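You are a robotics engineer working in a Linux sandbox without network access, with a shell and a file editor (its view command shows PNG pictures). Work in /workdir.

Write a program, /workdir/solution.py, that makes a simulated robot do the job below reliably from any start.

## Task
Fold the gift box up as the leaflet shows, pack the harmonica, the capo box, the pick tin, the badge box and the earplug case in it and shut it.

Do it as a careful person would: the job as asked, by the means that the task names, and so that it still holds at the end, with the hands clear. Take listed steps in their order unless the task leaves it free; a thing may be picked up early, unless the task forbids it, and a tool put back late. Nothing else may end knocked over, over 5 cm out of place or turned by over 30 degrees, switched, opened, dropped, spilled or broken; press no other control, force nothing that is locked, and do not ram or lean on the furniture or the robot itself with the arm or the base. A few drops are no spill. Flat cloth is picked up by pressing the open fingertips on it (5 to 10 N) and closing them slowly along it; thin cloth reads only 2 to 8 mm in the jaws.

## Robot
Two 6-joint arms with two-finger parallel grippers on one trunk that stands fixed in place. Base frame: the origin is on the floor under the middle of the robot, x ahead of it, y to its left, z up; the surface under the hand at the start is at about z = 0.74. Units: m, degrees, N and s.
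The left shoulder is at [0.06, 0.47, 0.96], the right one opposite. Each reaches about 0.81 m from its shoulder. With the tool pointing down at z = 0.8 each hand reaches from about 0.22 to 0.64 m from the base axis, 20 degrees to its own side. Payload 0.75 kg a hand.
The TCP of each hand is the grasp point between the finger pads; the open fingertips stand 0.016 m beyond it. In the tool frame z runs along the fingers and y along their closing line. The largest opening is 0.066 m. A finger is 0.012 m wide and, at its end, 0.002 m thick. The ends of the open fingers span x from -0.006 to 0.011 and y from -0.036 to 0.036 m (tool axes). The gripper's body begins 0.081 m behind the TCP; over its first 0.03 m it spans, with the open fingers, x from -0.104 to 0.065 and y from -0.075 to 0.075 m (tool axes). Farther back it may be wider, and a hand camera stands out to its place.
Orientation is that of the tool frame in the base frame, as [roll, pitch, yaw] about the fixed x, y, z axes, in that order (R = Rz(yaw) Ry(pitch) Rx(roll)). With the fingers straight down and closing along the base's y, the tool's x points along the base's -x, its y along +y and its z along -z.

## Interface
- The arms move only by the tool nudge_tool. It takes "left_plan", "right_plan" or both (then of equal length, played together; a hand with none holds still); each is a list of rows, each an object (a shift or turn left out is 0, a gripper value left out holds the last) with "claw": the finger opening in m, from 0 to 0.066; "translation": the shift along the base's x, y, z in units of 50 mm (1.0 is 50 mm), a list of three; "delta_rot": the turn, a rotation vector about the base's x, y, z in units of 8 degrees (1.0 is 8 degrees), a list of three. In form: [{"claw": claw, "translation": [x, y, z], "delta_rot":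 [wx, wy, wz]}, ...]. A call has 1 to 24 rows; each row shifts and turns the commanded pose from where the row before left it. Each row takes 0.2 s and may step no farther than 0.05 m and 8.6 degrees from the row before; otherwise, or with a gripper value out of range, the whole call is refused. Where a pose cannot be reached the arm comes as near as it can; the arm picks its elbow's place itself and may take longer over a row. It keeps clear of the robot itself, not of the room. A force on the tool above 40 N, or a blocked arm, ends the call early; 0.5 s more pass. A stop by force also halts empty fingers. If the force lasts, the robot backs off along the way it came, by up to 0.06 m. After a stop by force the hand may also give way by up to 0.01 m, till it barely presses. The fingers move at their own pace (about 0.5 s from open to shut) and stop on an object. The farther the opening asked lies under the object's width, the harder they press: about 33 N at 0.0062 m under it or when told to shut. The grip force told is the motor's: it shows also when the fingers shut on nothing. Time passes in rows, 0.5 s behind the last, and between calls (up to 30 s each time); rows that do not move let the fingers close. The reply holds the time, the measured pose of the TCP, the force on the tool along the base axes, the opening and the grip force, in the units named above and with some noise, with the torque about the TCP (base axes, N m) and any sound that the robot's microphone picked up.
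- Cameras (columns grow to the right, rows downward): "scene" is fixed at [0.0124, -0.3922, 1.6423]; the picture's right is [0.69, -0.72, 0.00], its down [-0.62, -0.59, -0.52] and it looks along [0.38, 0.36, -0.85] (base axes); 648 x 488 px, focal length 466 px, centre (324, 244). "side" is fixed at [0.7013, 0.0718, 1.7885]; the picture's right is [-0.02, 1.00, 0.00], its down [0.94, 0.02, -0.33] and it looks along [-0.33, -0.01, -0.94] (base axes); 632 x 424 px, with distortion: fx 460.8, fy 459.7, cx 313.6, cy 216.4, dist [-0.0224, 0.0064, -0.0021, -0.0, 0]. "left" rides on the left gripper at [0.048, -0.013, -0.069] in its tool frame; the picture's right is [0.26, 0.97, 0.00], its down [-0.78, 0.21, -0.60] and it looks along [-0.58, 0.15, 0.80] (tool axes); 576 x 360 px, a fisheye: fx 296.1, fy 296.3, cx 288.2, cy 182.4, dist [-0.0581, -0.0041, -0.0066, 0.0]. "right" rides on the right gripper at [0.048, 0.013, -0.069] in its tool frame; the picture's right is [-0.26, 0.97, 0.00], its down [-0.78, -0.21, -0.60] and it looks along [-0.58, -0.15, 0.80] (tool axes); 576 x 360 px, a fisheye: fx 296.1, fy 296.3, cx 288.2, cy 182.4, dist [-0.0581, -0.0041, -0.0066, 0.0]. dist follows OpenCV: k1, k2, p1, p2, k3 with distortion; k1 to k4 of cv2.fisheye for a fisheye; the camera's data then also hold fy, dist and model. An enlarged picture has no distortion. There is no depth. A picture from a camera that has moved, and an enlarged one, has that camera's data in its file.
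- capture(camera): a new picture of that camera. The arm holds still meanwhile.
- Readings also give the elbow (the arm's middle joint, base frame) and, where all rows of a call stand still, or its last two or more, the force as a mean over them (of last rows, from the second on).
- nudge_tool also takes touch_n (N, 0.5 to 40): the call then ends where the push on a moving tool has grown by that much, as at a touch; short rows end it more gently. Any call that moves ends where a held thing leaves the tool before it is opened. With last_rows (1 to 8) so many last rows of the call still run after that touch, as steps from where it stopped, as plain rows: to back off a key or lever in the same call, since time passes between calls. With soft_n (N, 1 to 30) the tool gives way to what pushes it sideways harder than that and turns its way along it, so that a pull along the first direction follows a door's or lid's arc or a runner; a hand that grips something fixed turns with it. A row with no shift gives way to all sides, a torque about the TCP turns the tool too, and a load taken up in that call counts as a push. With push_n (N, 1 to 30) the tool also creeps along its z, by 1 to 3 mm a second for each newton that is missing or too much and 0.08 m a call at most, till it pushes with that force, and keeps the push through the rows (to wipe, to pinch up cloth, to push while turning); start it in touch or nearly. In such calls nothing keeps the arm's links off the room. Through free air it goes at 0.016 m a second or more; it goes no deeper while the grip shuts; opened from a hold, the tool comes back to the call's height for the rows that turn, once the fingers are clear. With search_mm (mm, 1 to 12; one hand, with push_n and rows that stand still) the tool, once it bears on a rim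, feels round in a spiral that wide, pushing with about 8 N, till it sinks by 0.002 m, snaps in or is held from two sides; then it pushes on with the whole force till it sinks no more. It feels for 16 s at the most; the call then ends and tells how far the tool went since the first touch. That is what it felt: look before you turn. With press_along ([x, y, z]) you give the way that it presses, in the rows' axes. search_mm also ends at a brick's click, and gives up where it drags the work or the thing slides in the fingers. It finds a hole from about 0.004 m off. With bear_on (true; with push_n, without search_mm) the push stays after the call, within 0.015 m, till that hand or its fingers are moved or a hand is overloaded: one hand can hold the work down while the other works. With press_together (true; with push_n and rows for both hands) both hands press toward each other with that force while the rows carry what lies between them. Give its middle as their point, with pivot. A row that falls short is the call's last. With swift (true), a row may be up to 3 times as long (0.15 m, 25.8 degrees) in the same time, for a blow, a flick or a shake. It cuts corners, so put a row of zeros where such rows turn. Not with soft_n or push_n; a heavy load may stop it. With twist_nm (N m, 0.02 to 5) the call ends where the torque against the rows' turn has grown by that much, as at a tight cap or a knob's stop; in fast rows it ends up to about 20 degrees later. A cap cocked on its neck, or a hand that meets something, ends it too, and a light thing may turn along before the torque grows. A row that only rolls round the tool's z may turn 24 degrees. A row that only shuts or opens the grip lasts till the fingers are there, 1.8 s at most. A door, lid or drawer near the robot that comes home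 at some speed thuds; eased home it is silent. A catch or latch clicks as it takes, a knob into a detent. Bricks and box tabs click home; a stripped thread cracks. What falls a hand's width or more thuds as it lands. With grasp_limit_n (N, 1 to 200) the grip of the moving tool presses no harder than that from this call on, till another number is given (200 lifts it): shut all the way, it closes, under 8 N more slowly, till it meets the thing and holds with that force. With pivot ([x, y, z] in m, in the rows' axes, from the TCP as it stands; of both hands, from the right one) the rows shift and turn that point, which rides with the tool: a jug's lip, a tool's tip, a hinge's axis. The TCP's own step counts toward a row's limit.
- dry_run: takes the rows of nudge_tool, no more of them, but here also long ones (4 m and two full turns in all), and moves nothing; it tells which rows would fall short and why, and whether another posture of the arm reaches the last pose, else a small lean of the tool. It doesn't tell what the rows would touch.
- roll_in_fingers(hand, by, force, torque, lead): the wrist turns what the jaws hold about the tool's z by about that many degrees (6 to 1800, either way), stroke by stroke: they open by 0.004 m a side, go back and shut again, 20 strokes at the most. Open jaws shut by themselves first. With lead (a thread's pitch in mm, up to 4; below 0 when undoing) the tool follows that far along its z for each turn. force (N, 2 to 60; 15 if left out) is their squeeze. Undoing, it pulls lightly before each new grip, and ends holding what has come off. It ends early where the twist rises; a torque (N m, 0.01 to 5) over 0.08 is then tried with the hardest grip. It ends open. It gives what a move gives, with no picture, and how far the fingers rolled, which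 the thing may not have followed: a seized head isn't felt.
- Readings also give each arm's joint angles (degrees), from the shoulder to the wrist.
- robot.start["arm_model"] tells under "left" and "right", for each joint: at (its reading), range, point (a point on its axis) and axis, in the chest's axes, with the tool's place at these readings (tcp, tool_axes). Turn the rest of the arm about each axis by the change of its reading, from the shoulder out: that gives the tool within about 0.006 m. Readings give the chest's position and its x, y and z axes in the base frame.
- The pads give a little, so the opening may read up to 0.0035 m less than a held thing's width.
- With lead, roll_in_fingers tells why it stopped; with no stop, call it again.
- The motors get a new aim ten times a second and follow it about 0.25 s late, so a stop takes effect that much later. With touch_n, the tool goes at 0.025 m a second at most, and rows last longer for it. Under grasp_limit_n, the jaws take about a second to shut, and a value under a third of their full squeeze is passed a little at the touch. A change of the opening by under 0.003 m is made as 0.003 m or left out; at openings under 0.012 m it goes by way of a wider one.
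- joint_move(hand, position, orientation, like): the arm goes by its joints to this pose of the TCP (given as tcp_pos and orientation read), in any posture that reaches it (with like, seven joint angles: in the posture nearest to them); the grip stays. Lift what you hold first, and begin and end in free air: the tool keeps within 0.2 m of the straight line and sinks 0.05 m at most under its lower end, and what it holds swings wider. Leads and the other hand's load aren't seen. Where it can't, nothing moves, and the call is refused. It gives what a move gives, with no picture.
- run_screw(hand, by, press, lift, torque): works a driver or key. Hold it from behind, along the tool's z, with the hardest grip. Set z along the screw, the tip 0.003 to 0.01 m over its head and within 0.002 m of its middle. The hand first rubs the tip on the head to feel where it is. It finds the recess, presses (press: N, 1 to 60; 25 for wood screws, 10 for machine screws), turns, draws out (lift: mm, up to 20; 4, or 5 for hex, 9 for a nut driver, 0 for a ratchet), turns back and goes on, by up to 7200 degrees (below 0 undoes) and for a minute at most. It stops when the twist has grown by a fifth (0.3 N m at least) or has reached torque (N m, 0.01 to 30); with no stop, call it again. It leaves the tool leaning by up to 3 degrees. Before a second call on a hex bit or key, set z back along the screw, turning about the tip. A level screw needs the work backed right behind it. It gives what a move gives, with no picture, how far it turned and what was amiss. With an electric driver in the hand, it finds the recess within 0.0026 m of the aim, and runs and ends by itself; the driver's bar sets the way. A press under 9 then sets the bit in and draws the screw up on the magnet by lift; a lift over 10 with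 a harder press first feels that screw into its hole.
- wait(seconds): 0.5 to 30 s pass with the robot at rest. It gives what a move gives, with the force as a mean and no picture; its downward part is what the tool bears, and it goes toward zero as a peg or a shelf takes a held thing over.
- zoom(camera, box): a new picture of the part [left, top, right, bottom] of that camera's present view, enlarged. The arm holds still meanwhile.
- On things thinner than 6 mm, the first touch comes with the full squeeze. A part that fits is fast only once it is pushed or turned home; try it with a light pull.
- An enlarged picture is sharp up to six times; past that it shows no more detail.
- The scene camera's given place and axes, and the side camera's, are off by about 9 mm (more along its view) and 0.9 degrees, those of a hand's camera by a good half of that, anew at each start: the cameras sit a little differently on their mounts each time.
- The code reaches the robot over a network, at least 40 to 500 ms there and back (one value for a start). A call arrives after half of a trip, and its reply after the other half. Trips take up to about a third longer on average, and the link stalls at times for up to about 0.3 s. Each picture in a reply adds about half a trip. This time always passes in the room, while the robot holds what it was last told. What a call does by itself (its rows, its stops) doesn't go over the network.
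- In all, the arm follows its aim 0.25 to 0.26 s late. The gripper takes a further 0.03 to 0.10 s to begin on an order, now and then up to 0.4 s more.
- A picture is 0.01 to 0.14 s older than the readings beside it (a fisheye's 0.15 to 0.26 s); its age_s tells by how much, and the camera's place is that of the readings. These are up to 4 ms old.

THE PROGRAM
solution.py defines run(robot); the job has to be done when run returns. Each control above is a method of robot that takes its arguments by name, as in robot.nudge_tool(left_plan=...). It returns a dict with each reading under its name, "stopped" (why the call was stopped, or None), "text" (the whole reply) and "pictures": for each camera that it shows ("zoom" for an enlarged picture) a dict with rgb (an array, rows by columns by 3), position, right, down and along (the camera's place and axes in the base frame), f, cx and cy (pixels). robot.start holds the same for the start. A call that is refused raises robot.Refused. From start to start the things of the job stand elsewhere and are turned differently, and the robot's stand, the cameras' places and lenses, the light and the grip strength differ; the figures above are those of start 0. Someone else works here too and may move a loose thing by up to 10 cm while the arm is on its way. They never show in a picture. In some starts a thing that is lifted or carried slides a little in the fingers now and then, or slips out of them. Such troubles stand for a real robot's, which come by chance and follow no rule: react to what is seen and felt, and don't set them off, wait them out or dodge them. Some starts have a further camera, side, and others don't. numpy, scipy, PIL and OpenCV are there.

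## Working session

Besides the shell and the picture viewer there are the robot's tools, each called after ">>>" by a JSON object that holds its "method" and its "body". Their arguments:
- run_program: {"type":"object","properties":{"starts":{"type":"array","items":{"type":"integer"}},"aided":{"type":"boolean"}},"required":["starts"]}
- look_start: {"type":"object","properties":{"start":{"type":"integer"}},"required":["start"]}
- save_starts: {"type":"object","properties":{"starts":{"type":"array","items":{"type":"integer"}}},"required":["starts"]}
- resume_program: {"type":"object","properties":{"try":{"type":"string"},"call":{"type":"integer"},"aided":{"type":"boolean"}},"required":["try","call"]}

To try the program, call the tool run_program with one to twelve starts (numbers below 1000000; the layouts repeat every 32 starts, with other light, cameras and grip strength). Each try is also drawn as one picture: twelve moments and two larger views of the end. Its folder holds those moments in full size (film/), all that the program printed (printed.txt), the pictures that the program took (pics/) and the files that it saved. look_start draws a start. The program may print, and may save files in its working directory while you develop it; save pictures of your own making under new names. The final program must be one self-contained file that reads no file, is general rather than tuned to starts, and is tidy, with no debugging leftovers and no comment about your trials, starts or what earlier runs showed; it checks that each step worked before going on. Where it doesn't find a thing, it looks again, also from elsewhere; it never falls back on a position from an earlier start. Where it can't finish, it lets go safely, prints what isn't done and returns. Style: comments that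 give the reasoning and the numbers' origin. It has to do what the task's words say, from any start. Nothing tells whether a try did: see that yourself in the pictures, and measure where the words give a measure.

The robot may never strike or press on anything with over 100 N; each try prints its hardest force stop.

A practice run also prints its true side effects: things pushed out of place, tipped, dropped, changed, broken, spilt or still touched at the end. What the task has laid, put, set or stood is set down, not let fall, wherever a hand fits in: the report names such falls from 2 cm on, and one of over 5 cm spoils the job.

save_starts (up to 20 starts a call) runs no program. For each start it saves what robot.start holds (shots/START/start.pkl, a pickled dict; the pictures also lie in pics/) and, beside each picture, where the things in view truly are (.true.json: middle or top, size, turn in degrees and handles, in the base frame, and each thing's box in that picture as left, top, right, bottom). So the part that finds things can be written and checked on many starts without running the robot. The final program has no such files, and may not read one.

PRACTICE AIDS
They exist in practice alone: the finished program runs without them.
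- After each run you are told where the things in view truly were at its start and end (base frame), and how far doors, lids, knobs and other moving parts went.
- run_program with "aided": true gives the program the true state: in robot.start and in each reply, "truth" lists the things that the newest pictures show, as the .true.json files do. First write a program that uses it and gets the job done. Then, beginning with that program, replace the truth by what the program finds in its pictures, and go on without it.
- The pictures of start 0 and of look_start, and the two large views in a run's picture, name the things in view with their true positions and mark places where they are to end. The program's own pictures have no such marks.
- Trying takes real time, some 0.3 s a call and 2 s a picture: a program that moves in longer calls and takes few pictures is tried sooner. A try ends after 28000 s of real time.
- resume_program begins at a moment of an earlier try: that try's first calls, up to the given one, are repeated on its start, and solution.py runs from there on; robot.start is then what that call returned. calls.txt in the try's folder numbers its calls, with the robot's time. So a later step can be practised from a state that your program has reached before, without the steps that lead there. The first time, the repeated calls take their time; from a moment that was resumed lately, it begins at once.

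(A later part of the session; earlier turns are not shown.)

>>> {"method": "resume_program", "body": {"try": "048_start23", "call": 375, "aided": true}}

```text
start 23: the program ran to its end; ended at 1074 s after 57 calls; force stops 0; side effects: gift box roll is still touched; gift box lid is still touched; picture: runs/055_start23/film.png
truly, at the start (base frame, m): gift box middle [0.388, -0.06, 0.741], turned -4.0 degrees; harmonica middle [0.428, -0.369, 0.75], turned -20.0 degrees; gift box inside top [0.388, -0.059, 0.743], turned -4.0 degrees; capo box middle [0.598, -0.346, 0.75], turned 98.0 degrees; pick tin middle [0.325, -0.477, 0.749], turned 149.0 degrees; badge box middle [0.291, 0.298, 0.749], turned 172.0 degrees; earplug case middle [0.473, 0.441, 0.75], turned -24.0 degrees; gift box inner wall middle [0.375, -0.222, 0.741], turned to -0.0 degrees (shut 90.0, open 0.0); gift box wall top middle [0.378, -0.193, 0.741], turned to -0.0 degrees (shut 90.0, open 0.0); gift box front wall middle [0.38, -0.163, 0.741], turned to -0.0 degrees (shut 90.0, open 0.0); gift box right front ear middle [0.503, -0.172, 0.741], turned to -0.0 degrees (shut 90.0, open 0.0); gift box left front ear middle [0.257, -0.153, 0.741], turned to -0.0 degrees (shut 90.0, open 0.0); gift box left back ear middle [0.273, 0.051, 0.741], turned to 0.0 degrees (shut 90.0, open 0.0); gift box left lid wing middle [0.291, 0.152, 0.741], turned to 0.0 degrees (shut 90.0, open 0.0); gift box left side middle [0.265, -0.051, 0.741], turned to 0.0 degrees (shut 90.0, open 0.0); gift box back wall middle [0.395, 0.043, 0.741], turned to -0.0 degrees (shut 90.0, open 0.0)
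truly, at the end (base frame, m): gift box middle [0.405, -0.073, 0.741], turned -2.0 degrees; harmonica middle [0.424, -0.359, 0.75], turned -20.0 degrees; gift box inside top [0.405, -0.071, 0.743], turned -2.0 degrees; capo box middle [0.598, -0.346, 0.75], turned 98.0 degrees; pick tin middle [0.325, -0.477, 0.749], turned 149.0 degrees; badge box middle [0.291, 0.298, 0.749], turned 172.0 degrees; earplug case middle [0.473, 0.441, 0.75], turned -24.0 degrees; gift box wall top middle [0.402, -0.146, 0.795], turned to 87.8 degrees (shut 90.0, open 0.0); gift box lid middle [0.406, -0.055, 0.836], turned to 54.1 degrees (shut 90.0, open 0.0); gift box front wall middle [0.402, -0.149, 0.768], turned to 90.5 degrees (shut 90.0, open 0.0); gift box inner wall middle [0.403, -0.142, 0.769], turned to 91.4 degrees (shut 90.0, open 0.0); gift box right front ear middle [0.47, -0.149, 0.768], turned to 90.1 degrees (shut 90.0, open 0.0); gift box lid flap middle [0.403, -0.135, 0.877], turned to 35.8 degrees (shut 90.0, open 0.0); gift box left front ear middle [0.335, -0.143, 0.768], turned to 90.8 degrees (shut 90.0, open 0.0); gift box right lid wing middle [0.497, -0.073, 0.821], turned to 90.1 degrees (shut 90.0, open 0.0); gift box left lid wing middle [0.314, -0.066, 0.821], turned to 90.1 degrees (shut 90.0, open 0.0)
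truly, parts that move: gift box inner wall turns from 90 (shut) to 0 (open) degrees: -0 at the start, -0 to 126.6 on the way, 91.4 at the end; gift box wall top turns from 90 (shut) to 0 (open) degrees: -0 at the start, -2.5 to 91 on the way, 87.8 at the end; gift box front wall turns from 90 (shut) to 0 (open) degrees: -0 at the start, -0.7 to 90.6 on the way, 90.5 at the end; gift box right front ear turns from 90 (shut) to 0 (open) degrees: -0 at the start, -74.8 to 145.4 on the way, 90.1 at the end; gift box left front ear turns from 90 (shut) to 0 (open) degrees: -0 at the start, -42.8 to 142.6 on the way, 90.8 at the end; gift box left back ear turns from 90 (shut) to 0 (open) degrees: 0 at the start, -43.2 to 140.2 on the way, 90.1 at the end; gift box left lid wing turns from 90 (shut) to 0 (open) degrees: 0 at the start, 0 to 156.6 on the way, 90.1 at the end; gift box left side turns from 90 (shut) to 0 (open) degrees: 0 at the start, 0 to 151.8 on the way, 89.1 at the end
381 relocate [ 2.3 -6.9 -0.3] sd [1.5 0.8 0.3] 287 301 off truth [ 2.7 -3.7] 0.3 {'wing-': 67, 'wing+': 71, 'flap': 35}
388 pressed [-15.  11.   8.] [-1 -2  1] gap 66.0 [0.409, -0.067, 0.741] -2.0 inner wall:91 -back ear:83 -lid wing:153 -side:90 lid flap:33 +back ear:89 +side:89
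389 held [ 2 -3 -1] gap 66.0 [0.409, -0.068, 0.741] -2.0 -lid wing:157
391 free [ 1 -1 -1] gap 66.0 [0.409, -0.068, 0.741] -2.0 front wall:90 -lid wing:94
394 pressed [ 9. -4.  4.] [ 5 -2  6] gap 66.0 [0.409, -0.068, 0.741] -2.0 +lid wing:146
395 held [ 2 -2  3] gap 66.0 [0.409, -0.068, 0.741] -2.0 +lid wing:151
397 free [ 0  0 -3] gap 66.0 [0.409, -0.068, 0.741] -2.0 +lid wing:90
400 under flap [ 0  0 -1] gap 0.0 [0.409, -0.068, 0.741] -2.0 
401 flap over [ 3  6 -2] gap 0.0 [0.409, -0.068, 0.741] -2.0 lid flap:72 lid:6
403 flap free [ 1 -2 -2] gap 0.0 [0.409, -0.068, 0.741] -2.0 wall top:88 lid flap:36
410 wing gripped [ 0 -2 -1] gap 2.0 [0.406, -0.072, 0.741] -2.0 +front ear:90 -front ear:90 -lid wing:89 lid:0
411 lifted [-1  3 -4] gap 1.8 [0.406, -0.072, 0.741] -2.0 -back ear:87
415 released [ 0  1 -1] gap 29.8 [0.406, -0.072, 0.741] -2.0 
418 under [ 0 -1  0] gap 0.0 [0.406, -0.072, 0.741] -2.0 
419 up (38, 5, 125, 10) [ 0 -1  1] gap 0.0 [0.406, -0.072, 0.741] -2.0 lid:3
420 up (50, 10, 105, 0) [ 1  0 -2] gap 0.0 [0.406, -0.072, 0.741] -2.0 lid:7
421 up (65, 8, 65, 0) [ 1 -1  0] gap 0.0 [0.406, -0.072, 0.741] -2.0 
422 up (80, 5, 30, 0) [2 1 0] gap 0.0 [0.406, -0.072, 0.741] -2.0 back wall:80
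423 up (90, 5, 12, -3) [5 2 0] gap 0.0 [0.406, -0.072, 0.741] -2.0 -back ear:90 back wall:90 lid:8
424 held [7 2 0] gap 0.0 [0.406, -0.072, 0.741] -2.0 
425 free [ 0 -3  0] gap 0.0 [0.406, -0.072, 0.741] -2.0 lid:0
430 (85, 5) [ 2 -1  1] gap 0.0 [0.405, -0.073, 0.741] -2.0 lid:4
431 (90, 46) [3 0 3] gap 0.0 [0.405, -0.073, 0.742] -2.0 lid:44
432 (90, 57) [3 0 4] gap 0.0 [0.405, -0.073, 0.741] -2.0 lid:54
last call 432
```

```bash
cd /workdir; cat dev/geom.py dev/kin.py dev/motion.py
```

```text
import numpy as np, cv2
from scipy.spatial.transform import Rotation as Rot
from scipy.optimize import least_squares
from scipy import ndimage
TABLE=0.74; THICK=0.003
def rpy(o): return Rot.from_euler('xyz',o,degrees=True).as_matrix()
def rv(v): return cv2.Rodrigues(np.radians(np.asarray(v,float)))[0]
def rvec(R): return np.degrees(Rot.from_matrix(R).as_rotvec())
def pose(p=(0,0,0),R=None):
    T=np.eye(4); T[:3,3]=p
    if R is not None: T[:3,:3]=R
    return T
def inv(T): return pose(-T[:3,:3].T@T[:3,3],T[:3,:3].T)
def app(T,P): return np.asarray(P)@T[:3,:3].T+T[:3,3]
def about(p,v): R=rv(v); return pose(np.asarray(p)-R@p,R)
def mirror(P): return [(-x,y) for x,y in P[::-1]]
def both(P): return P+mirror(P)
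_side=[(96.5,-74),(149.6,-74),(149.6,74),(96.5,74)]
_earb=[(100,73.3),(147.8,73.3),(147.8,113.6),(137.7,133.3),(100,133.3)]
_earf=[(x,-y) for x,y in _earb[::-1]]
_wing=[(91.8,136.5),(94,136.6),(101,138.3),(110,143.8),(119.3,154),(128,167.5),(137.2,185.4),(137.2,248.6),(91.8,266.9)]
_tab=[(37.6,-191.3),(68.6,-191.3),(71.3,-188.2),(35,-188.2)]
PANELS={ # name: parent, pivot, axis, outline (mm, counter-clockwise)
 'base':(None,None,None,both([(96.5,-76.5),(96.5,76.5)])),
 'side+':('base',(96.5,0),(0,-1),_side),'side-':('base',(-96.5,0),(0,1),mirror(_side)),
 'front ear+':('side+',(0,-73.3),(-1,0),_earf),'front ear-':('side-',(0,-73.3),(-1,0),mirror(_earf)),
 'back ear+':('side+',(0,73.3),(1,0),_earb),'back ear-':('side-',(0,73.3),(1,0),mirror(_earb)),
 'front':('base',(0,-76.5),(-1,0),both([(98.2,-131),(98.2,-76.5)])),
 'top':('front',(0,-129.5),(-1,0),both([(94,-136.4),(94,-129.5)])),
 'inner':('top',(0,-136.4),(-1,0),both([(90.7,-188.2),(94,-136.4)])),
 'tab+':('inner',(0,0),(1,0),_tab),'tab-':('inner',(0,0),(1,0),mirror(_tab)),
 'back':('base',(0,76.5),(1,0),both([(96.7,76.5),(96.7,130.3)])),
 'lid':('back',(0,129.6),(1,0),both([(93,129.6),(93,273.6)])),
 'wing+':('lid',(91.8,0),(0,-1),_wing),'wing-':('lid',(-91.8,0),(0,1),mirror(_wing)),
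 'flap':('lid',(0,272.7),(1,0),both([(87.5,272.7),(75.7,318)])),
}
class Cam:
    def __init__(s,c):
        s.T=pose(c['position'],Rot.from_matrix(np.array([c['right'],c['down'],c['along']]).T).as_matrix())
        s.f=np.array([c['f'],c.get('fy',c['f'])]); s.c=np.array([c['cx'],c['cy']]); s.k=np.array(c.get('dist',np.zeros(5)),float); s.fish=c.get('model')=='fisheye'
        s.rgb=c.get('rgb')
    def px(s,Q):
        Q=np.asarray(Q,float); k=s.k
        if s.fish:
            r=np.hypot(Q[...,0],Q[...,1])+1e-12; t=np.minimum(np.arctan2(r,Q[...,2]),1.35); t2=t*t
            m=Q[...,:2]*(t*(1+t2*(k[0]+t2*(k[1]+t2*(k[2]+t2*k[3]))))/r)[...,None]
        else:
            m=Q[...,:2]/np.maximum(Q[...,2:],1e-3); x,y=m[...,0],m[...,1]; r2=np.minimum(x*x+y*y,2); g=1+r2*(k[0]+r2*(k[1]+r2*k[4]))
            m=np.stack([x*g+2*k[2]*x*y+k[3]*(r2+2*x*x),y*g+k[2]*(r2+2*y*y)+2*k[3]*x*y],-1)
        return m*s.f+s.c
    def project(s,P,T=None): return s.px(app(inv(s.T if T is None else T),P))
    def ray(s,uv):
        uv=np.asarray(uv,float); m=(uv-s.c)/s.f; k=s.k
        if s.fish:
            d=np.linalg.norm(m,axis=-1)+1e-12; t=d.copy()
            for _ in range(12):
                t2=t*t; t=np.minimum(d/(1+t2*(k[0]+t2*(k[1]+t2*(k[2]+t2*k[3])))),1.35)
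            return np.concatenate([m*(np.sin(t)/d)[...,None],np.cos(t)[...,None]],-1)
        Q=np.concatenate([m,np.ones_like(m[...,:1])],-1)
        for _ in range(6): Q[...,:2]+=(uv-s.px(Q))/s.f
        return Q/np.linalg.norm(Q,axis=-1,keepdims=True)
def rz(a): c,s=np.cos(a),np.sin(a); return np.array([[c,-s,0],[s,c,0],[0,0,1]])
def ry(a): c,s=np.cos(a),np.sin(a); return np.array([[c,0,s],[0,1,0],[-s,0,c]])
L1=np.hypot(0.06,0.3); BEND=np.arctan2(0.06,0.3); L2=0.3; L3=0.1997
SH={'left':np.array([0.06,0.47,0.96]),'right':np.array([0.06,-0.47,0.96])}
SG={'left':np.array([-1,1,1,-1,1,-1.]),'right':np.ones(6)}
def fk(h,q,full=False):
    a=np.radians(q*SG[h]); W=rz(a[0]); E=SH[h]+W@ry(a[1]+BEND)[:,2]*L1; F=W@ry(a[1]+a[2]); C=E+F[:,2]*L2
    R4=F@rz(a[3]); R=R4@ry(a[4])@rz(a[5]); T=pose(C+R[:,2]*L3,R)
    if full: return T,np.array([[0,0,1],W[:,1],W[:,1],F[:,2],R4[:,1],R[:,2]])*SG[h][:,None],np.array([SH[h],SH[h],E,C,C,C])
    return T
def ik(h,T,near=None):
    C=T[:3,3]-T[:3,2]*L3-SH[h]; d=np.linalg.norm(C)
    if d>L1+L2-1e-4: return None
    a0=np.arctan2(C[1],C[0]); up=np.arccos(C[2]/d)-np.arccos((L1*L1+d*d-L2*L2)/(2*L1*d))
    a1=up-BEND; a2=np.pi-np.arccos((L1*L1+L2*L2-d*d)/(2*L1*L2))+BEND
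    M=(rz(a0)@ry(a1+a2)).T@T[:3,:3]
    q=np.degrees([a0,a1,a2,np.arctan2(M[1,2],M[0,2]),np.arccos(np.clip(M[2,2],-1,1)),np.arctan2(M[2,1],-M[2,0])])*SG[h]
    if near is not None:
        alt=q*[1,1,1,1,-1,1]+[0,0,0,180,0,180]
        q,alt=[near+(c-near+180)%360-180 for c in (q,alt)]
        if abs(alt-near).sum()<abs(q-near).sum(): q=alt
    return q
def gravity(h,q):
    T,ax,pt=fk(h,q,True)
    masses=[(1,0.79,pt[1]+(pt[2]-pt[1])*0.7),(2,0.32,pt[2]+(pt[4]-pt[2])*0.35),(3,0.41,pt[2]+(pt[4]-pt[2])*0.85),(4,0.12,app(T,[0,0,-0.155])),(5,0.85,app(T,[-0.02,0,-0.1]))]
    return np.array([sum(ax[j]@np.cross(c-pt[j],[0,0,-9.81*m]) for k,m,c in masses if k>=j) for j in range(6)])
import pickle
np.set_printoptions(precision=2,suppress=True,linewidth=200)
LOG=[]; STATES={}; MOCK=False
DOWN=np.diag([-1.,1,-1]); TIP=0.016
QLO=np.array([-170,-100,4,-170,-100,-170.]); QHI=np.array([170,67,175,170,121,170.])
SAG=np.array([0,0.17,0.08,0.9,0.5,0]); PLAY=np.array([0.21,1.1,0.54,0.12,0.37,0.26])
GIVE=np.array([0.33,0.17,0.17,0.7,0.7,3.0])
class Trouble(Exception): pass
def tool(az,tilt,spin=0):
    return rv([0,0,az])@rv([0,-tilt,0])@DOWN@rv([0,0,spin])
def blend(A,B,t): return pose(A[:3,3]*(1-t)+B[:3,3]*t,rv(rvec(B[:3,:3]@A[:3,:3].T)*t)@A[:3,:3])
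def apart(A,B): return np.linalg.norm(A[:3,3]-B[:3,3]),np.linalg.norm(rvec(B[:3,:3]@A[:3,:3].T))
class Arm:
    def __init__(s,h,r):
        s.h=h; s.zero=np.zeros(6); s.tool=pose([0,0,TIP]); s.read(r)
        s.qc=s.q-SAG*gravity(h,s.q); s.cmd=fk(h,s.qc); s.aim=s.q.copy(); s.way=np.zeros(6)
        s.lag=np.stack([np.zeros(6),SAG,-PLAY],1); s.cov=np.array([np.diag([.3,.3*g,.3*f])**2 for g,f in zip(SAG,PLAY)]); s.residue=(np.zeros(6),)*3; s.force=np.zeros(3); s.point=np.zeros(3)
        s.mount=inv(s.now())@Cam(r['pictures'][h]).T if h in r['pictures'] else None
    def read(s,r):
        h=s.h; j=np.delete(r[h+'_joint angles'],2); s.H=pose(r[h+'_tcp_pos'],rpy(r[h+'_orientation']))
        q=ik(h,s.H,j); s.q=j if q is None or abs(q-j).max()>0.6 else q
        s.gap=r[h+'_finger_gap']; s.F=np.array(r[h+'_contact_force']); s.M=np.array(r.get(h+'_torque',[0,0,0]))
    def resync(s): s.cmd=s.H; s.qc=s.q.copy(); s.aim=s.q.copy(); s.force=np.zeros(3)
    def at(s,q): return fk(s.h,q+s.zero)@s.tool
    def now(s): return s.at(s.q)
    def goal(s): return s.at(s.aim)
    def joints(s,T,near=None):
        q=ik(s.h,T@inv(s.tool),None if near is None else near+s.zero)
        if q is None: return None
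        q=q-s.zero
        return q if (q>QLO).all() and (q<QHI).all() else None
    def line(s,goals,step=0.03,turn=7):
        Q=[]; T=s.goal(); q=s.aim
        for G in goals:
            d,a=apart(T,G); n=max(1,int(np.ceil(max(d/step,a/turn)-1e-6)))
            for i in range(n):
                q=s.joints(blend(T,G,(i+1)/n),q)
                if q is None: raise Trouble(f'{s.h} hand cannot reach {G[:3,3]}')
                Q.append(q)
            T=G
        return Q
    def swing(s,G,step=0.04):
        q=s.joints(G)
        if q is None: raise Trouble(f'{s.h} hand cannot reach {G[:3,3]}')
        P=[s.at(s.aim+(q-s.aim)*t) for t in np.linspace(0,1,9)]
        n=int(np.ceil(8*max(max(apart(a,b)[0]/step,apart(a,b)[1]/7.5) for a,b in zip(P,P[1:]))+1e-6)); n=max(n,int(abs(q-s.aim).max()/12)+1)
        return [s.aim+(q-s.aim)*(i+1)/n for i in range(n)]
    def feats(s,q): return np.stack([np.ones(6),gravity(s.h,q),s.way],1)
    def order(s,q,f):
        s.way=np.clip(s.way+(q-s.aim)/0.12,-1,1); s.aim=q
        if f[2]<-5: s.way[1]=1
        _,ax,pt=fk(s.h,q,True); load=(ax*np.cross(app(s.at(q),s.point)-pt,f)).sum(1)
        left,way,where=s.residue; near=np.exp(-((q-where)[:3]**2).sum()/15**2-((q-where)[3:]**2).sum()/50**2)
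        return q-(s.lag*s.feats(q)).sum(1)-left*near*np.clip(way*s.way,0,1)+GIVE*load
    def learn(s):
        X=s.feats(s.q); e=s.q-s.qc-(s.lag*X).sum(1)
        for j in range(6):
            s.cov[j][0,0]+=0.01**2
            k=s.cov[j]@X[j]/(X[j]@s.cov[j]@X[j]+0.25**2); s.lag[j]+=k*e[j]; s.cov[j]-=np.outer(k,X[j]@s.cov[j])
        s.residue=s.q-s.qc-(s.lag*X).sum(1),s.way.copy(),s.q.copy()
class Rig:
    def __init__(s,robot):
        s.robot=robot; s.n=0; s.last=robot.start; s.arm={h:Arm(h,robot.start) for h in ('left','right')}
        s.L,s.R=s.arm['left'],s.arm['right']; s.truth={}; s.note(robot.start)
    def mark(s):
        b=s.__dict__.get('box'); STATES[s.n]=pickle.dumps(dict(n=s.n,arms={h:a.__dict__ for h,a in s.arm.items()},truth=s.truth,T=b and b.T,ang=b and b.ang,more=s.__dict__.get('more',{})))
    def note(s,r):
        for t in r.get('truth',[]): s.truth[t['name']]=dict(t,n=s.n)
    def call(s,name,**kw):
        r=getattr(s.robot,name)(**kw); s.n+=1; s.note(r)
        if 'left_tcp_pos' in r:
            s.last=r
            for a in s.arm.values(): a.read(r)
        odd=[l for l in r['text'].split('\n') if l and not l.startswith(('left_','right_','time','chest','taken','left joints','right joints')) and 'times; it has' not in l]
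        odd=[l[:110] for l in odd if 'stops so far' not in l]
        if odd: print(s.n,'!!',odd)
        s.clicks=s.__dict__.get('clicks',0)+sum(l.count('click') for l in odd if l.startswith('heard'))
        LOG.append((s.n,name,{h:(a.q,a.qc,a.aim,a.way,a.F,a.gap,a.now(),a.M,r.get('time')) for h,a in s.arm.items()},r.get('truth')))
        if r.get('stopped'):
            held={a:(a.aim,a.force) for a in s.arm.values() if a.force.any() and f'({a.h} hand)' not in r['stopped'] and a.h+'_plan' not in kw}
            for a in s.arm.values(): a.resync()
            if held: s.play({a:[q]*3 for a,(q,f) in held.items()},free=False,force={a:f for a,(q,f) in held.items()})
        return r
    def play(s,paths,claw={},free=True,force={},**kw):
        s.mark(); n=max(len(Q) for Q in paths.values()); plans={a:[] for a in paths}
        for i in range(n):
            nxt={}
            for a,Q in paths.items():
                t=(i+1)*len(Q)/n; k=int(np.ceil(t-1e-9))-1
                if i==0: a.first=a.aim; a.f0=a.force; a.force=np.array(force.get(a,a.force),float)
                prev=Q[k-1] if k else a.first
                a.qc=a.order(prev+(Q[k]-prev)*(t-k),a.f0+(a.force-a.f0)*(i+1)/n); nxt[a]=fk(a.h,a.qc)
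            m=int(np.ceil(max(max(apart(a.cmd,T)[0]/0.049,apart(a.cmd,T)[1]/8.4,1e-3) for a,T in nxt.items())))
            for a,T in nxt.items():
                row={'translation':((T-a.cmd)[:3,3]/0.05/m).tolist(),'delta_rot':(rvec(T[:3,:3]@a.cmd[:3,:3].T)/8/m).tolist()}
                c=claw.get(a)
                if c is not None: row['claw']=float(c[i] if np.ndim(c) else c)
                plans[a]+=[row]*m; a.cmd=T
        n=len(next(iter(plans.values())))
        for i in range(0,n,24):
            r=s.call('nudge_tool',**{a.h+'_plan':p[i:i+24] for a,p in plans.items()},**kw)
            if r['stopped'] or 'out of reach' in r['text']:
                for a in paths: a.resync()
                raise Trouble(r['stopped'] or 'out of reach')
        if free:
            for a in paths:
                if not a.force.any(): a.learn()
        return r
    def line(s,a,*goals,step=0.03,turn=7,claw=None,free=True,force=None,**kw): return s.play({a:a.line(goals,step,turn)},{a:claw},free,{} if force is None else {a:force},**kw)
    def push(s,a,f,rows=3): return s.play({a:[a.aim]*rows},free=False,force={a:f})
    def swing(s,a,G,claw=None): return s.play({a:a.swing(G)},{a:claw})
    def settle(s,a,tol=0.0015,tries=2):
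        for i in range(tries):
            if apart(a.now(),a.goal())[0]<tol: break
            e=a.aim-a.q; a.way=np.where(abs(e)>0.15,np.sign(e),a.way); s.play({a:[a.aim]})
    def claw(s,a,w,limit=200): s.mark(); return s.call('nudge_tool',**{a.h+'_plan':[{'claw':w}]},grasp_limit_n=limit)
    def snap(s,name): return Cam(s.call('capture',camera=name)['pictures'][name])
    def zoom(s,name,box): return Cam(s.call('zoom',camera=name,box=[int(v) for v in box])['pictures']['zoom'])
    def show(s,a,tag=''):
        T=a.now(); print(s.n,tag,a.h,'tip',T[:3,3]*1e3,'err',(T-a.goal())[:3,3]*1e3,'dq',a.q-a.aim,'F',a.F,'gap',a.gap)
```

```bash
cd /workdir; cat dev/vision.py dev/calib.py dev/mock.py dev/shape.py dev/e20.py dev/e21.py
```

```text
def _prism(outline):
    V=np.array(outline)/1e3; D=np.roll(V,-1,0)-V; L=np.linalg.norm(D,axis=1); N=np.c_[D[:,1],-D[:,0],0*L]/L[:,None]
    planes=np.r_[np.c_[N,(N[:,:2]*V).sum(1)],[[0,0,1,THICK],[0,0,-1,0]]]
    S=[np.r_[v+d*t/l,0,n] for v,d,l,n in zip(V,D,L,N) if l>0.006 for t in np.linspace(0.002,l-0.002,max(2,int(l/0.004)))]
    return planes,np.array(S)
PRISMS={n:_prism(p[3]) for n,p in PANELS.items()}
NAMES=list(PANELS)
class Box:
    def __init__(s,T,ang=None): s.T=T; s.ang=dict.fromkeys(PANELS,0.0); s.ang.update(ang or {})
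    def but(s,ang): return Box(s.T,{**s.ang,**ang})
    def frames(s):
        F={'base':s.T}
        for n,(parent,p,a,_) in PANELS.items():
            if parent: F[n]=F[parent]@about([p[0]/1e3,p[1]/1e3,THICK/2],np.r_[a,0]*s.ang[n]) if s.ang[n] else F[parent]
        return F
    def at(s,x,y,z=0,panel='base'): return app(s.T if panel=='base' else s.frames()[panel],np.array([x,y,z])/1e3)
    def hits(s,o,D):
        out=[]
        for n,F in s.frames().items():
            P=PRISMS[n][0]; N=P[:,:3]@F[:3,:3].T; room=P[:,3]-N@(o-F[:3,3]); k=D@N.T; k[abs(k)<1e-9]=1e-9; t=room/k
            a=np.where(k<0,t,0).max(1); b=np.where(k>0,t,9).min(1); out.append(np.where(a<b,a,np.inf))
        return np.array(out)
    def outline(s,cam,T):
        """points of the silhouette: panel index, place in the flat blank, pixel, outward normal in the picture"""
        K=[];P=[];W=[];A=[];O=[]
        for i,(n,F) in enumerate(s.frames().items()):
            S=PRISMS[n][1]; c=app(inv(F),T[:3,3]); rim=((c-S[:,:3])*S[:,3:]).sum(1)>0
            for z,face in ((THICK,c[2]>THICK),(0,c[2]<0)):
                E=S[rim!=face]; p=E[:,:3]+[0,0,z]; K+=[i]*len(p); P.append(p); W.append(app(F,p))
                A.append(np.cross([0,0,1],E[:,3:])@F[:3,:3].T); O.append((E[:,3:]+[0,0,1 if z else -1])@F[:3,:3].T)
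        K=np.array(K); P,W,A,O=map(np.concatenate,(P,W,A,O))
        u=cam.project(W,T); t=cam.project(W+A*1e-4,T)-u; n=np.c_[t[:,1],-t[:,0]]; n/=np.linalg.norm(n,axis=1,keepdims=True)+1e-12
        n*=np.sign(((cam.project(W+O*1e-4,T)-u)*n).sum(1))[:,None]
        h,w=cam.rgb.shape[:2]; ok=(u>3).all(1)&(u<[w-4,h-4]).all(1)&((W-T[:3,3])@T[:3,2]>0.02)
        K,P,u,n=K[ok],P[ok],u[ok],n[ok]; ok=np.ones(len(K),bool)
        for d in (1,5): ok&=np.isinf(s.hits(T[:3,3],cam.ray(u+n*d)@T[:3,:3].T)).all(0)
        return K[ok],P[ok],u[ok],n[ok]
    def place(s,K,P):
        F=np.array(list(s.frames().values()))[K]; return np.einsum('nij,nj->ni',F[:,:3,:3],P)+F[:,:3,3]
def layers(cam):
    if not hasattr(cam,'lay'):
        im=cv2.GaussianBlur(cam.rgb.astype('f'),(0,0),0.8); R,G,B=im.transpose(2,0,1)
        red=(G<0.55*R)&(B<0.65*R)&(R>35); light=(G>0.64*R)&(G>0.45*np.percentile(G,90))
        cam.lay=np.dstack([G,red,light,R]).astype('f')
    return cam.lay
def profiles(cam,u,n,reach):
    s=np.arange(-reach,reach+0.1,0.5); S=(u[:,None]+s[None,:,None]*n[:,None]).astype('f')
    return s,cv2.remap(layers(cam),S[...,0],S[...,1],cv2.INTER_LINEAR)
def peak(score,s):
    k=np.clip(score.argmax(1),1,score.shape[1]-2); i=np.arange(len(k)); a,b,c=score[i,k-1],score[i,k],score[i,k+1]
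    return s[k]+np.clip(0.25*(a-c)/np.minimum(a-2*b+c,-1e-6),-.25,.25),(b>=a)&(b>=c)&(b>4)
def card_edges(cam,u,n,reach):
    s,p=profiles(cam,u,n,reach+5); g,red,light=p[...,0],p[...,1],p[...,2]
    off,ok=peak((g[:,11:-9]-g[:,9:-11])*(np.maximum(red[:,:-20],red[:,4:-16])>0.5)*(light[:,16:-4]>0.5),s[10:-10])
    return u+off[:,None]*n,ok
def camera_from_blank(cam,box,T0,reaches=(45,30,16,8,4,3)):
    T=T0; hub=app(T0,[0,0,0.1])
    def moved(x): return pose(x[:3])@about(hub,x[3:])@T0
    x=np.zeros(6)
    for reach in reaches:
        K,P,u,n=box.outline(cam,T)
        if len(K)<30: return None
        m,ok=card_edges(cam,u,n,reach)
        if ok.sum()<30: return None
        W=box.place(K,P)[ok]; m,n=m[ok],n[ok]
        r=least_squares(lambda x:np.r_[((cam.project(W,moved(x))-m)*n).sum(1)/max(reach/6,0.5),x[:3]/0.03,x[3:]/7],x,loss='cauchy',x_scale=[1e-3]*3+[.3]*3,xtol=1e-4)
        x=r.x; T=moved(x)
    e=abs(r.fun[:-6])*0.5
    return T,hub,np.linalg.inv(r.jac.T@r.jac),(e<0.7).sum(),(e<0.7).mean()
def finger_outline(gap):
    P=[];D=[];C=[]
    for s in (1,-1):
        def pt(xs,outer,d): return np.array([5+0.18*d if xs>0 else -5-0.376*d,s*(gap*500-0.2+(1.95+0.47*d if outer else 0.106*d)),-d])/1e3
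        for a,b,k in ((pt(1,1,1),pt(1,1,25),16),(pt(1,0,0)-[.001,0,0],pt(-1,0,0)+[.001,0,0],12),(pt(-1,0,1),pt(-1,0,30),16)):
            P+=list(np.linspace(a,b,k)); D+=[(b-a)*0.01]*k; C+=[[0,s*(gap/2+0.003),-0.012]]*k
    return np.array(P),np.array(D),np.array(C)
def camera_from_fingers(cams,gap,M0):
    P,D,C=finger_outline(gap); x=np.zeros(6)
    def moved(x): return pose(x[:3])@about(M0[:3,3],x[3:])@M0
    cam=cams[0]; best=Cam.__new__(Cam); best.__dict__.update({k:v for k,v in cam.__dict__.items() if k!='lay'})
    best.rgb=np.mean([c.rgb for c in cams],0)
    for reach in (35,25,15,8,4,3):
        M=moved(x); u=cam.project(P,M); t=cam.project(P+D,M)-u; n=np.c_[t[:,1],-t[:,0]]; n/=np.linalg.norm(n,axis=1,keepdims=True)
        n*=np.sign(((u-cam.project(C,M))*n).sum(1))[:,None]
        s,p=profiles(best,u,n,reach+1); g=p[...,3]; off,ok=peak(g[:,2:]-g[:,:-2],s[1:-1]); m=u+off[:,None]*n
        r=least_squares(lambda x:np.r_[((cam.project(P,moved(x))-m)*n).sum(1)[ok]/max(reach/6,0.5),x[:3]/0.01,x[3:]/(0.5 if reach<10 else 0.05)],x,loss='cauchy',x_scale=[1e-3]*3+[.3]*3); x=r.x
    return moved(x),x,(abs(r.fun[:-6])<1.5).sum()/len(P)
def calibrate(shots,box,arms):
    """shots: (arm, q, camera in the blank's frame, hub, covariance)"""
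    def unpack(x):
        B=pose([x[0]/1e3,x[1]/1e3,x[2]/1e3])@about(box.T[:3,3],[0,0,x[3]])@box.T
        return B,{a:(np.r_[x[4+11*i:9+11*i],0],pose(x[9+11*i:12+11*i]/1e3)@a.given@pose(R=rv(x[12+11*i:15+11*i]))) for i,a in enumerate(arms)}
    W=[np.linalg.cholesky(np.linalg.inv(c+np.diag([0.0005]*3+[0.12]*3)**2)).T for *_,c in shots]
    def errs(x):
        B,m=unpack(x); out=[]
        for a,q,C,hub,_ in shots:
            E=box.T@inv(B)@fk(a.h,q+m[a][0])@m[a][1]@inv(C); out.append(np.r_[app(E,hub)-hub,rvec(E[:3,:3])])
        return np.array(out)
    sd=np.r_[15,15,1,2,np.tile([3]*5+[12]*3+[3]*3,len(arms))]
    r=least_squares(lambda x:np.r_[np.ravel([w@e for w,e in zip(W,errs(x))])/2,x/sd/2],np.zeros(len(sd)),loss='soft_l1')
    return *unpack(r.x),errs(r.x),r.x

def refit(box,views,names=(),reaches=(24,12,6,3),sd=(8,8,3),sda=12,anchor=None):
    """views: (cam, its pose). Moves the blank on the table and turns the named creases till its outline lies on the pictures' edges."""
    n0=3+len(names)
    def moved(x): return Box(pose([x[0]/1e3,x[1]/1e3,0])@about(box.T[:3,3],[0,0,x[2]])@box.T,{**box.ang,**{n:box.ang[n]+d for n,d in zip(names,x[3:])}})
    def eye(x,i): e=x[n0+6*i:n0+6*i+6]; return views[i][1]@pose(e[:3]/1e3,rv(e[3:]))
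    prior=np.r_[sd,[sda]*len(names),[0.7,0.7,0.7,0.25,0.25,0.25]*len(views)]; x=np.zeros(len(prior))
    for reach in reaches:
        b=moved(x); seen=[]
        for i,(cam,_) in enumerate(views):
            K,P,u,n=b.outline(cam,eye(x,i))
            if len(K):
                m,ok=card_edges(cam,u,n,reach); seen.append((cam,i,K[ok],P[ok],m[ok],n[ok]))
        def res(x):
            b=moved(x); e=np.concatenate([((cam.project(b.place(K,P),eye(x,i))-m)*n).sum(1)/max(reach/6,0.7) for cam,i,K,P,m,n in seen]+[[]])
            return np.r_[np.sign(e)*np.sqrt(np.log1p(e*e)),x/prior]
        r=least_squares(res,x,xtol=1e-4,ftol=1e-4,x_scale=prior); x=r.x
    e=abs(r.fun[:-len(x)])
    b=moved(x)
    if anchor is not None:
        p=app(views[0][1]@inv(eye(x,0)),anchor)-anchor; b.T=pose([p[0],p[1],0])@b.T
    return b,x[:n0],np.sqrt(np.diag(np.linalg.inv(r.jac.T@r.jac)))[:n0],int((e<1.25).sum()),len(e)
SGN={'left':1,'right':-1}
def park(a): return pose([0.27,0.40*SGN[a.h],0.98],tool(-18*SGN[a.h],0))
def azim(a,p): return np.degrees(np.arctan2(p[1]-SH[a.h][1],p[0]-SH[a.h][0]))
def box_from_truth(g):
    t=g.truth['gift box']; return Box(pose([*t['centre'][:2],TABLE],rv([0,0,t['yaw']])))
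def calibration(g,box):
    shots=[]; pics={a:[] for a in g.arm.values()}
    g.play({a:a.swing(park(a)) for a in pics},{a:0.066 for a in pics})
    for a in pics:
        s=SGN[a.h]; mid=box.at(0,65)
        for dx,dy,z,lean,side,spin in ((-0.03,0.22,0.93,0,0,0),(-0.05,0.10,0.86,10,0,-70),(0.03,0.12,0.82,15,0,80),(-0.02,0.10,0.82,15,25,20),(-0.08,0.04,0.82,15,-25,-20),(-0.12,0.16,0.80,-8,0,10),(0.0,0.08,0.86,25,0,-120)):
            p=np.r_[mid[:2]+[dx,dy*s],z]; az=azim(a,p)
            for more in range(0,40,5):
                T=pose(p,rv([0,0,az])@rv([side*s,0,0])@tool(0,lean+more,spin*s))
                if a.joints(T) is not None: break
            g.swing(a,T); g.call('wait',seconds=0.5); cam=g.snap(a.h); pics[a].append(cam)
            a.given=inv(a.H)@cam.T
            f=camera_from_blank(cam,box,cam.T)
            if f: print(a.h,more,f[3],round(f[4],2),np.sqrt(np.diag(f[2])[:3])*1e3,(f[0]-cam.T)[:3,3]*1e3)
            if f and f[3]>50 and f[4]>0.8: shots.append((a,a.q,f[0],f[1],f[2]))
        g.swing(a,park(a))
    B,m,e,x=calibrate(shots,box,list(pics)); print(x[:4],x[4:15],x[15:]); print((e*([1e3]*3+[1]*3)).std(0))
    box.T=B
    for a in pics:
        M,x,good=camera_from_fingers(pics[a],a.gap,pose([-0.004,0,-TIP])@a.given); print('fingers',x*([1e3]*3+[1]*3),good)
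        a.zero=m[a][0]; a.mount=M; a.tool=m[a][1]@inv(M); print(a.tool[:3,3]*1e3,rvec(a.tool[:3,:3]))
    print('box',B[:3,3]*1e3,rvec(B[:3,:3]))
def checkpoint(g,name,**more):
    pickle.dump(dict(n=g.n,arms={h:a.__dict__ for h,a in g.arm.items()},truth=g.truth,**more),open(f'{name}.pkl','wb')); print('checkpoint',name,g.n)
def restore(robot,path,n=None):
    d=pickle.load(open(path,'rb'))
    if n is not None: d=pickle.loads(d[n])
    g=Rig(robot); g.box=Box(d['T'],d.get('ang')); g.more=d.get('more',{}); g.n=d['n']; g.truth=d['truth']
    g.cams={c:Cam(p) for c,p in pickle.load(open('/workdir/shots/%d/start.pkl'%(int(path.split('start')[1].split('/')[0])),'rb'))['pictures'].items()}
    for h,a in g.arm.items():
        a.__dict__.update(d['arms'][h])
        if type(robot).__name__=='Mock': robot.n0=g.n; robot.gap[h]=a.gap; robot.cmd[h]=a.cmd; robot.q[h]=a.q; robot.s[h]=a.q-SAG*gravity(h,a.q)
    return g,d
def angles(g): return {n[9:].replace('right ','+').replace('left ','-'):t['now'] for n,t in g.truth.items() if 'now' in t and t['n']==g.n}
def peek(g,p,size=0.3,name='scene'):
    cam=Cam(g.robot.start['pictures'][name]) if not hasattr(g,'cams') else g.cams[name]
    u=cam.project(p); r=max(size/2/np.linalg.norm(p-cam.T[:3,3])*cam.f[0],40); h,w=cam.rgb.shape[:2]
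    u=np.clip(u,[r,r*.7],[w-r,h-r*.7]); return g.zoom(name,[u[0]-r,u[1]-r*.7,u[0]+r,u[1]+r*.7])
def axes(z,y):
    z=np.array(z,float); z/=np.linalg.norm(z); y=np.array(y,float); y-=z*(y@z); y/=np.linalg.norm(y); return np.array([np.cross(y,z),y,z]).T
def put(p,R,at=(0,0,0)): return pose(np.asarray(p)-R@np.array(at),R)
def rep(g,a,tag):
    b=g.truth['gift box']; T=a.now()
    print(g.n,tag,'err',((T-a.goal())[:3,3]*1e3).round(1),b['centre'],b['yaw'],' '.join(f'{k}:{v:.0f}' for k,v in angles(g).items() if abs(v)>0.5))

def view(g,a):
    g.mark(); g.call('wait',seconds=0.5); a.force.any() or a.learn(); cam=g.snap(a.h); return cam,a.now()@a.mount
def relocate(g,box,*arms,names=(),**kw):
    if MOCK: return [view(g,a) for a in arms]
    b,x,sd,good,n=refit(box,[view(g,a) for a in arms],names,anchor=arms[0].now()[:3,3],**kw); t=g.truth.get('gift box')
    print(g.n,'relocate',x[:3].round(1),'sd',sd[:3].round(1),good,n,'off truth',(b.T[:2,3]*1e3-np.array(t['centre'][:2])*1e3).round(1),round(np.degrees(np.arctan2(-b.T[0,1],b.T[1,1]))-t['yaw'],1),{k:round(b.ang[k]) for k in names})
    if good>25: box.T=b.T; box.ang=b.ang
def session(robot,run_,n,body):
    g,d=restore(robot,f'/workdir/runs/{run_}/'+('states.pkl' if isinstance(n,int) else n+'.pkl'),n if isinstance(n,int) else None); j=Job(g,g.box)
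    try: body(g,j,g.box,j.front,j.rear)
    except Trouble as e: print('TROUBLE',e)
    finally: g.mark(); print('last call',g.n); pickle.dump(LOG,open('log.pkl','wb')); pickle.dump(STATES,open('states.pkl','wb'))
def sync(g):
    t=g.truth['gift box']; g.box.T=pose([t['centre'][0]+0.0025,t['centre'][1]-0.0033,g.box.T[2,3]],rv([0,0,t['yaw']]))
"""Kinematic stand-in for the robot: python3 dev/mock.py START  (runs solution.py)"""
import sys,pickle,runpy,json,glob,os,numpy as np
exec(open('/workdir/dev/geom.py').read()+open('/workdir/dev/kin.py').read()+open('/workdir/dev/shape.py').read())
SAG=np.array([0,0.17,0.08,0.9,0.5,0]); PLAY=np.array([0.21,1.1,0.54,0.12,0.37,0.26])
class Mock:
    class Refused(Exception): pass
    def __init__(s,n):
        s.start=pickle.load(open(f'/workdir/shots/{n}/start.pkl','rb')); T={}
        for f in glob.glob(f'/workdir/shots/{n}/pics/*.true.json'):
            for t in json.load(open(f))['things']: T[t['name']]=t
        s.start['truth']=list(T.values()); s.q={};s.cmd={};s.s={};s.gap={};s.t=0;s.n=0
        for h in ('left','right'):
            q=np.delete(s.start[h+'_joint angles'],2); s.q[h]=q; s.s[h]=q-SAG*gravity(h,q); s.cmd[h]=fk(h,s.s[h]); s.gap[h]=0.066
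    def reply(s):
        s.n+=1; r={'stopped':None,'text':'','pictures':{},'time':s.t}
        for h,q in s.q.items():
            T=fk(h,q); r.update({h+'_tcp_pos':T[:3,3].tolist(),h+'_orientation':Rot.from_matrix(T[:3,:3]).as_euler('xyz',degrees=True).tolist(),h+'_joint angles':np.insert(q,2,0).tolist(),h+'_finger_gap':s.gap[h],h+'_contact_force':[0,0,0],h+'_grasp_force':0,h+'_mean force':[0,0,0]})
        return r
    def nudge_tool(s,left_plan=None,right_plan=None,**kw):
        worst={}
        for i in range(len(left_plan or right_plan)):
          for h,P in (('left',left_plan),('right',right_plan)):
            for row in (P or [])[i:i+1]:
                t=np.array(row.get('translation',[0,0,0]))*0.05; w=np.array(row.get('delta_rot',[0,0,0]))*8
                assert np.linalg.norm(t)<=0.05 and np.linalg.norm(w)<=8.6 and len(P)<=24
                C=s.cmd[h]=pose(s.cmd[h][:3,3]+t,rv(w)@s.cmd[h][:3,:3]); qc=ik(h,C,s.q[h])
                assert qc is not None
                s.s[h]=np.clip(s.s[h],qc-PLAY,qc+PLAY); s.q[h]=s.s[h]+SAG*gravity(h,s.q[h]); s.gap[h]=row.get('claw',s.gap[h])
          for k,v in {**clearances(s.q,s.gap),**s.boxgaps()}.items():
              if v<0.015: worst[k]=min(worst.get(k,99),round(v*1e3))
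          for h,q in s.q.items():
              if abs(q[4])<12: worst[h+' q5']=round(q[4])
              r=np.linalg.norm(fk(h,q,True)[2][4]-SH[h])
              if r>0.56: worst[h+' r']=max(worst.get(h+' r',0),round(r*1e3))
        if worst: print('   ## mock call',s.n+1+getattr(s,'n0',0),worst)
        s.t+=0.5+0.2*len(left_plan or right_plan); return s.reply()
    def boxgaps(s):
        G=s.G; out={}
        if not G.get('STATES'): return out
        d=pickle.loads(G['STATES'][max(G['STATES'])])
        if d['T'] is None: return out
        for n,F in G['Box'](d['T'],d['ang']).frames().items():
            P=G['PRISMS'][n][0]
            if abs(F[2,2])>0.999 and F[2,3]<0.745: continue
            for h in s.q:
                for a,(A,r) in arm_parts(h,s.q[h],s.gap[h]).items():
                    if a not in ('finger','upper'): out[f'{h[0]}{a}-{n}']=(app(inv(F),A)@P[:,:3].T-P[:,3]).max(1).min()-r+0.005
        return out
    def wait(s,seconds): s.t+=seconds; return s.reply()
    def capture(s,camera): s.n+=1; return {'text':'','stopped':None,'pictures':{camera:s.start['pictures'][camera]}}
    def zoom(s,camera,box): s.n+=1; return {'text':'','stopped':None,'pictures':{'zoom':s.start['pictures'][camera]}}
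if __name__=='__main__':
    m=Mock(int(sys.argv[1])); G={}; exec(compile(open('/workdir/solution.py').read(),'solution.py','exec'),G); run=G['run']; m.G=run.__globals__; m.G['MOCK']=True; os.chdir('/workdir/tmp'); run(m); print('calls',m.n,'time',m.t)
from scipy.spatial import cKDTree
def _box(x0,x1,y0,y1,z0,z1,d=8):
    G=np.stack(np.meshgrid(*[np.linspace(a,b,int((b-a)/d)+2) for a,b in ((x0,x1),(y0,y1),(z0,z1))]),-1).reshape(-1,3)
    return G[(G==[x0,y0,z0]).any(1)|(G==[x1,y1,z1]).any(1)]/1e3
BODY={'bar':_box(-22,22,-75,75,-111,-81),'d405':_box(-104,-20,-22,22,-135,-88),'fish':_box(20,65,-30,30,-100,-62),'motor':_box(-35,35,-35,35,-170,-111)}
def finger_pts(gap):
    P=[]
    for s in (1,-1):
        for d in np.arange(0,97,4.):
            e=min(d,55)
            for x in np.linspace(-5-0.376*e,5+0.18*min(d,70),5):
                for y in (0.106*e,1.9+0.47*e): P.append([x+3.4,s*(gap*500+y),16-d])
    return np.array(P)/1e3
def arm_parts(h,q,gap):
    T,ax,pt=fk(h,q,True); parts={k:(app(T,v),0) for k,v in BODY.items()}; parts['finger']=(app(T,finger_pts(gap)),0)
    parts['wrist']=(np.linspace(pt[4],app(T,[0,0,-0.17]),4),0.035); parts['forearm']=(np.linspace(pt[2],pt[4],30),0.03); parts['upper']=(np.linspace(pt[1],pt[2],30),0.04)
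    return parts
def clearances(q,gap):
    P={h:arm_parts(h,q[h],gap[h]) for h in q}; out={}
    for a,(A,ra) in P['left'].items():
        t=cKDTree(A)
        for b,(B,rb) in P['right'].items():
            if np.linalg.norm(A.mean(0)-B.mean(0))<0.33: out[f'L{a}-R{b}']=t.query(B,distance_upper_bound=0.12)[0].min()-ra-rb
    for h in P:
        for a,(A,r) in P[h].items():
            if a!='upper': out[f'{h[0]}{a}-platform']=np.hypot(np.maximum(A[:,0]-0.17,0),np.maximum(A[:,2]-0.835,0)).min()-r
            if a!='finger': out[f'{h[0]}{a}-table']=A[:,2].min()-r-0.743
            out[f'{h[0]}{a}-leaflet']=(0.60-A[:,0]+np.maximum(A[:,2]-0.74,0)*0.2+10*(abs(A[:,1])>0.3)+10*(A[:,2]>0.98)).min()-r
    return out
def body(g,j,box,F,B):
    MOCK or sync(g); g.line(F,j.hand((0,-73,56),(0,1,-1),(1,0,0)),free=False,turn=3)
    g.line(B,j.on_lid(90,54,100),j.on_lid(90,62,100),free=False); j.say(B,'62')
    j.let_go(F,0.002); g.line(F,j.hand((0,-120,70),(0,1,-1),(1,0,0))); j.say(B,'let go'); g.swing(F,j.on_flap(62,88,30,25)); j.say(B,'let go'); MOCK or sync(g)
    g.line(B,j.on_lid(90,62,100),free=False); j.say(B,'62'); g.snap('right')
    g.line(F,j.on_flap(62,88,30),j.on_flap(62,106,30),step=0.006,free=False); j.say(F,'pushed')
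    K=[(66,106,29),(70,105,27),(74,105,24),(77,104,20)]
    for k in K: g.play({B:B.line([j.on_lid(90,k[0],100)],0.005),F:F.line([j.on_flap(*k)],0.005)},free=False); j.say(F,f'{k}')
    g.line(F,j.on_flap(77,104,20,50),step=0.012); j.say(F,'away')
    for k in (82,87,90): g.line(B,j.on_lid(90,k,100),step=0.006,free=False); j.say(B,f'{k} {B.F.round()}')
    B.point=np.zeros(3); g.push(B,-12*UP); j.say(B,'12'); j.let_go(B,0.015); j.say(B,'off');  j.let_go(B,0.02); j.say(B,'off'); peek(g,j.pt((0,0,60)),0.5)
def run(robot): session(robot,'052_start23',441,body)
def body(g,j,box,F,B):
    j.say(B,'start')
    for f in (18,24,30): g.push(B,-f*UP); j.say(B,f'{f} {B.F.round()} {j.local(B.now()[:3,3]).round(1)} {angles(g)}')
    g.call('wait',seconds=30); j.say(B,'held'); peek(g,j.pt((0,0,60)),0.4)
    j.let_go(B,0.015); j.say(B,'off');  j.let_go(B,0.02); j.say(B,'off'); j.let_go(B,0.06); j.say(B,'off'); print(angles(g))
def run(robot): session(robot,'053_start23',458,body)
```

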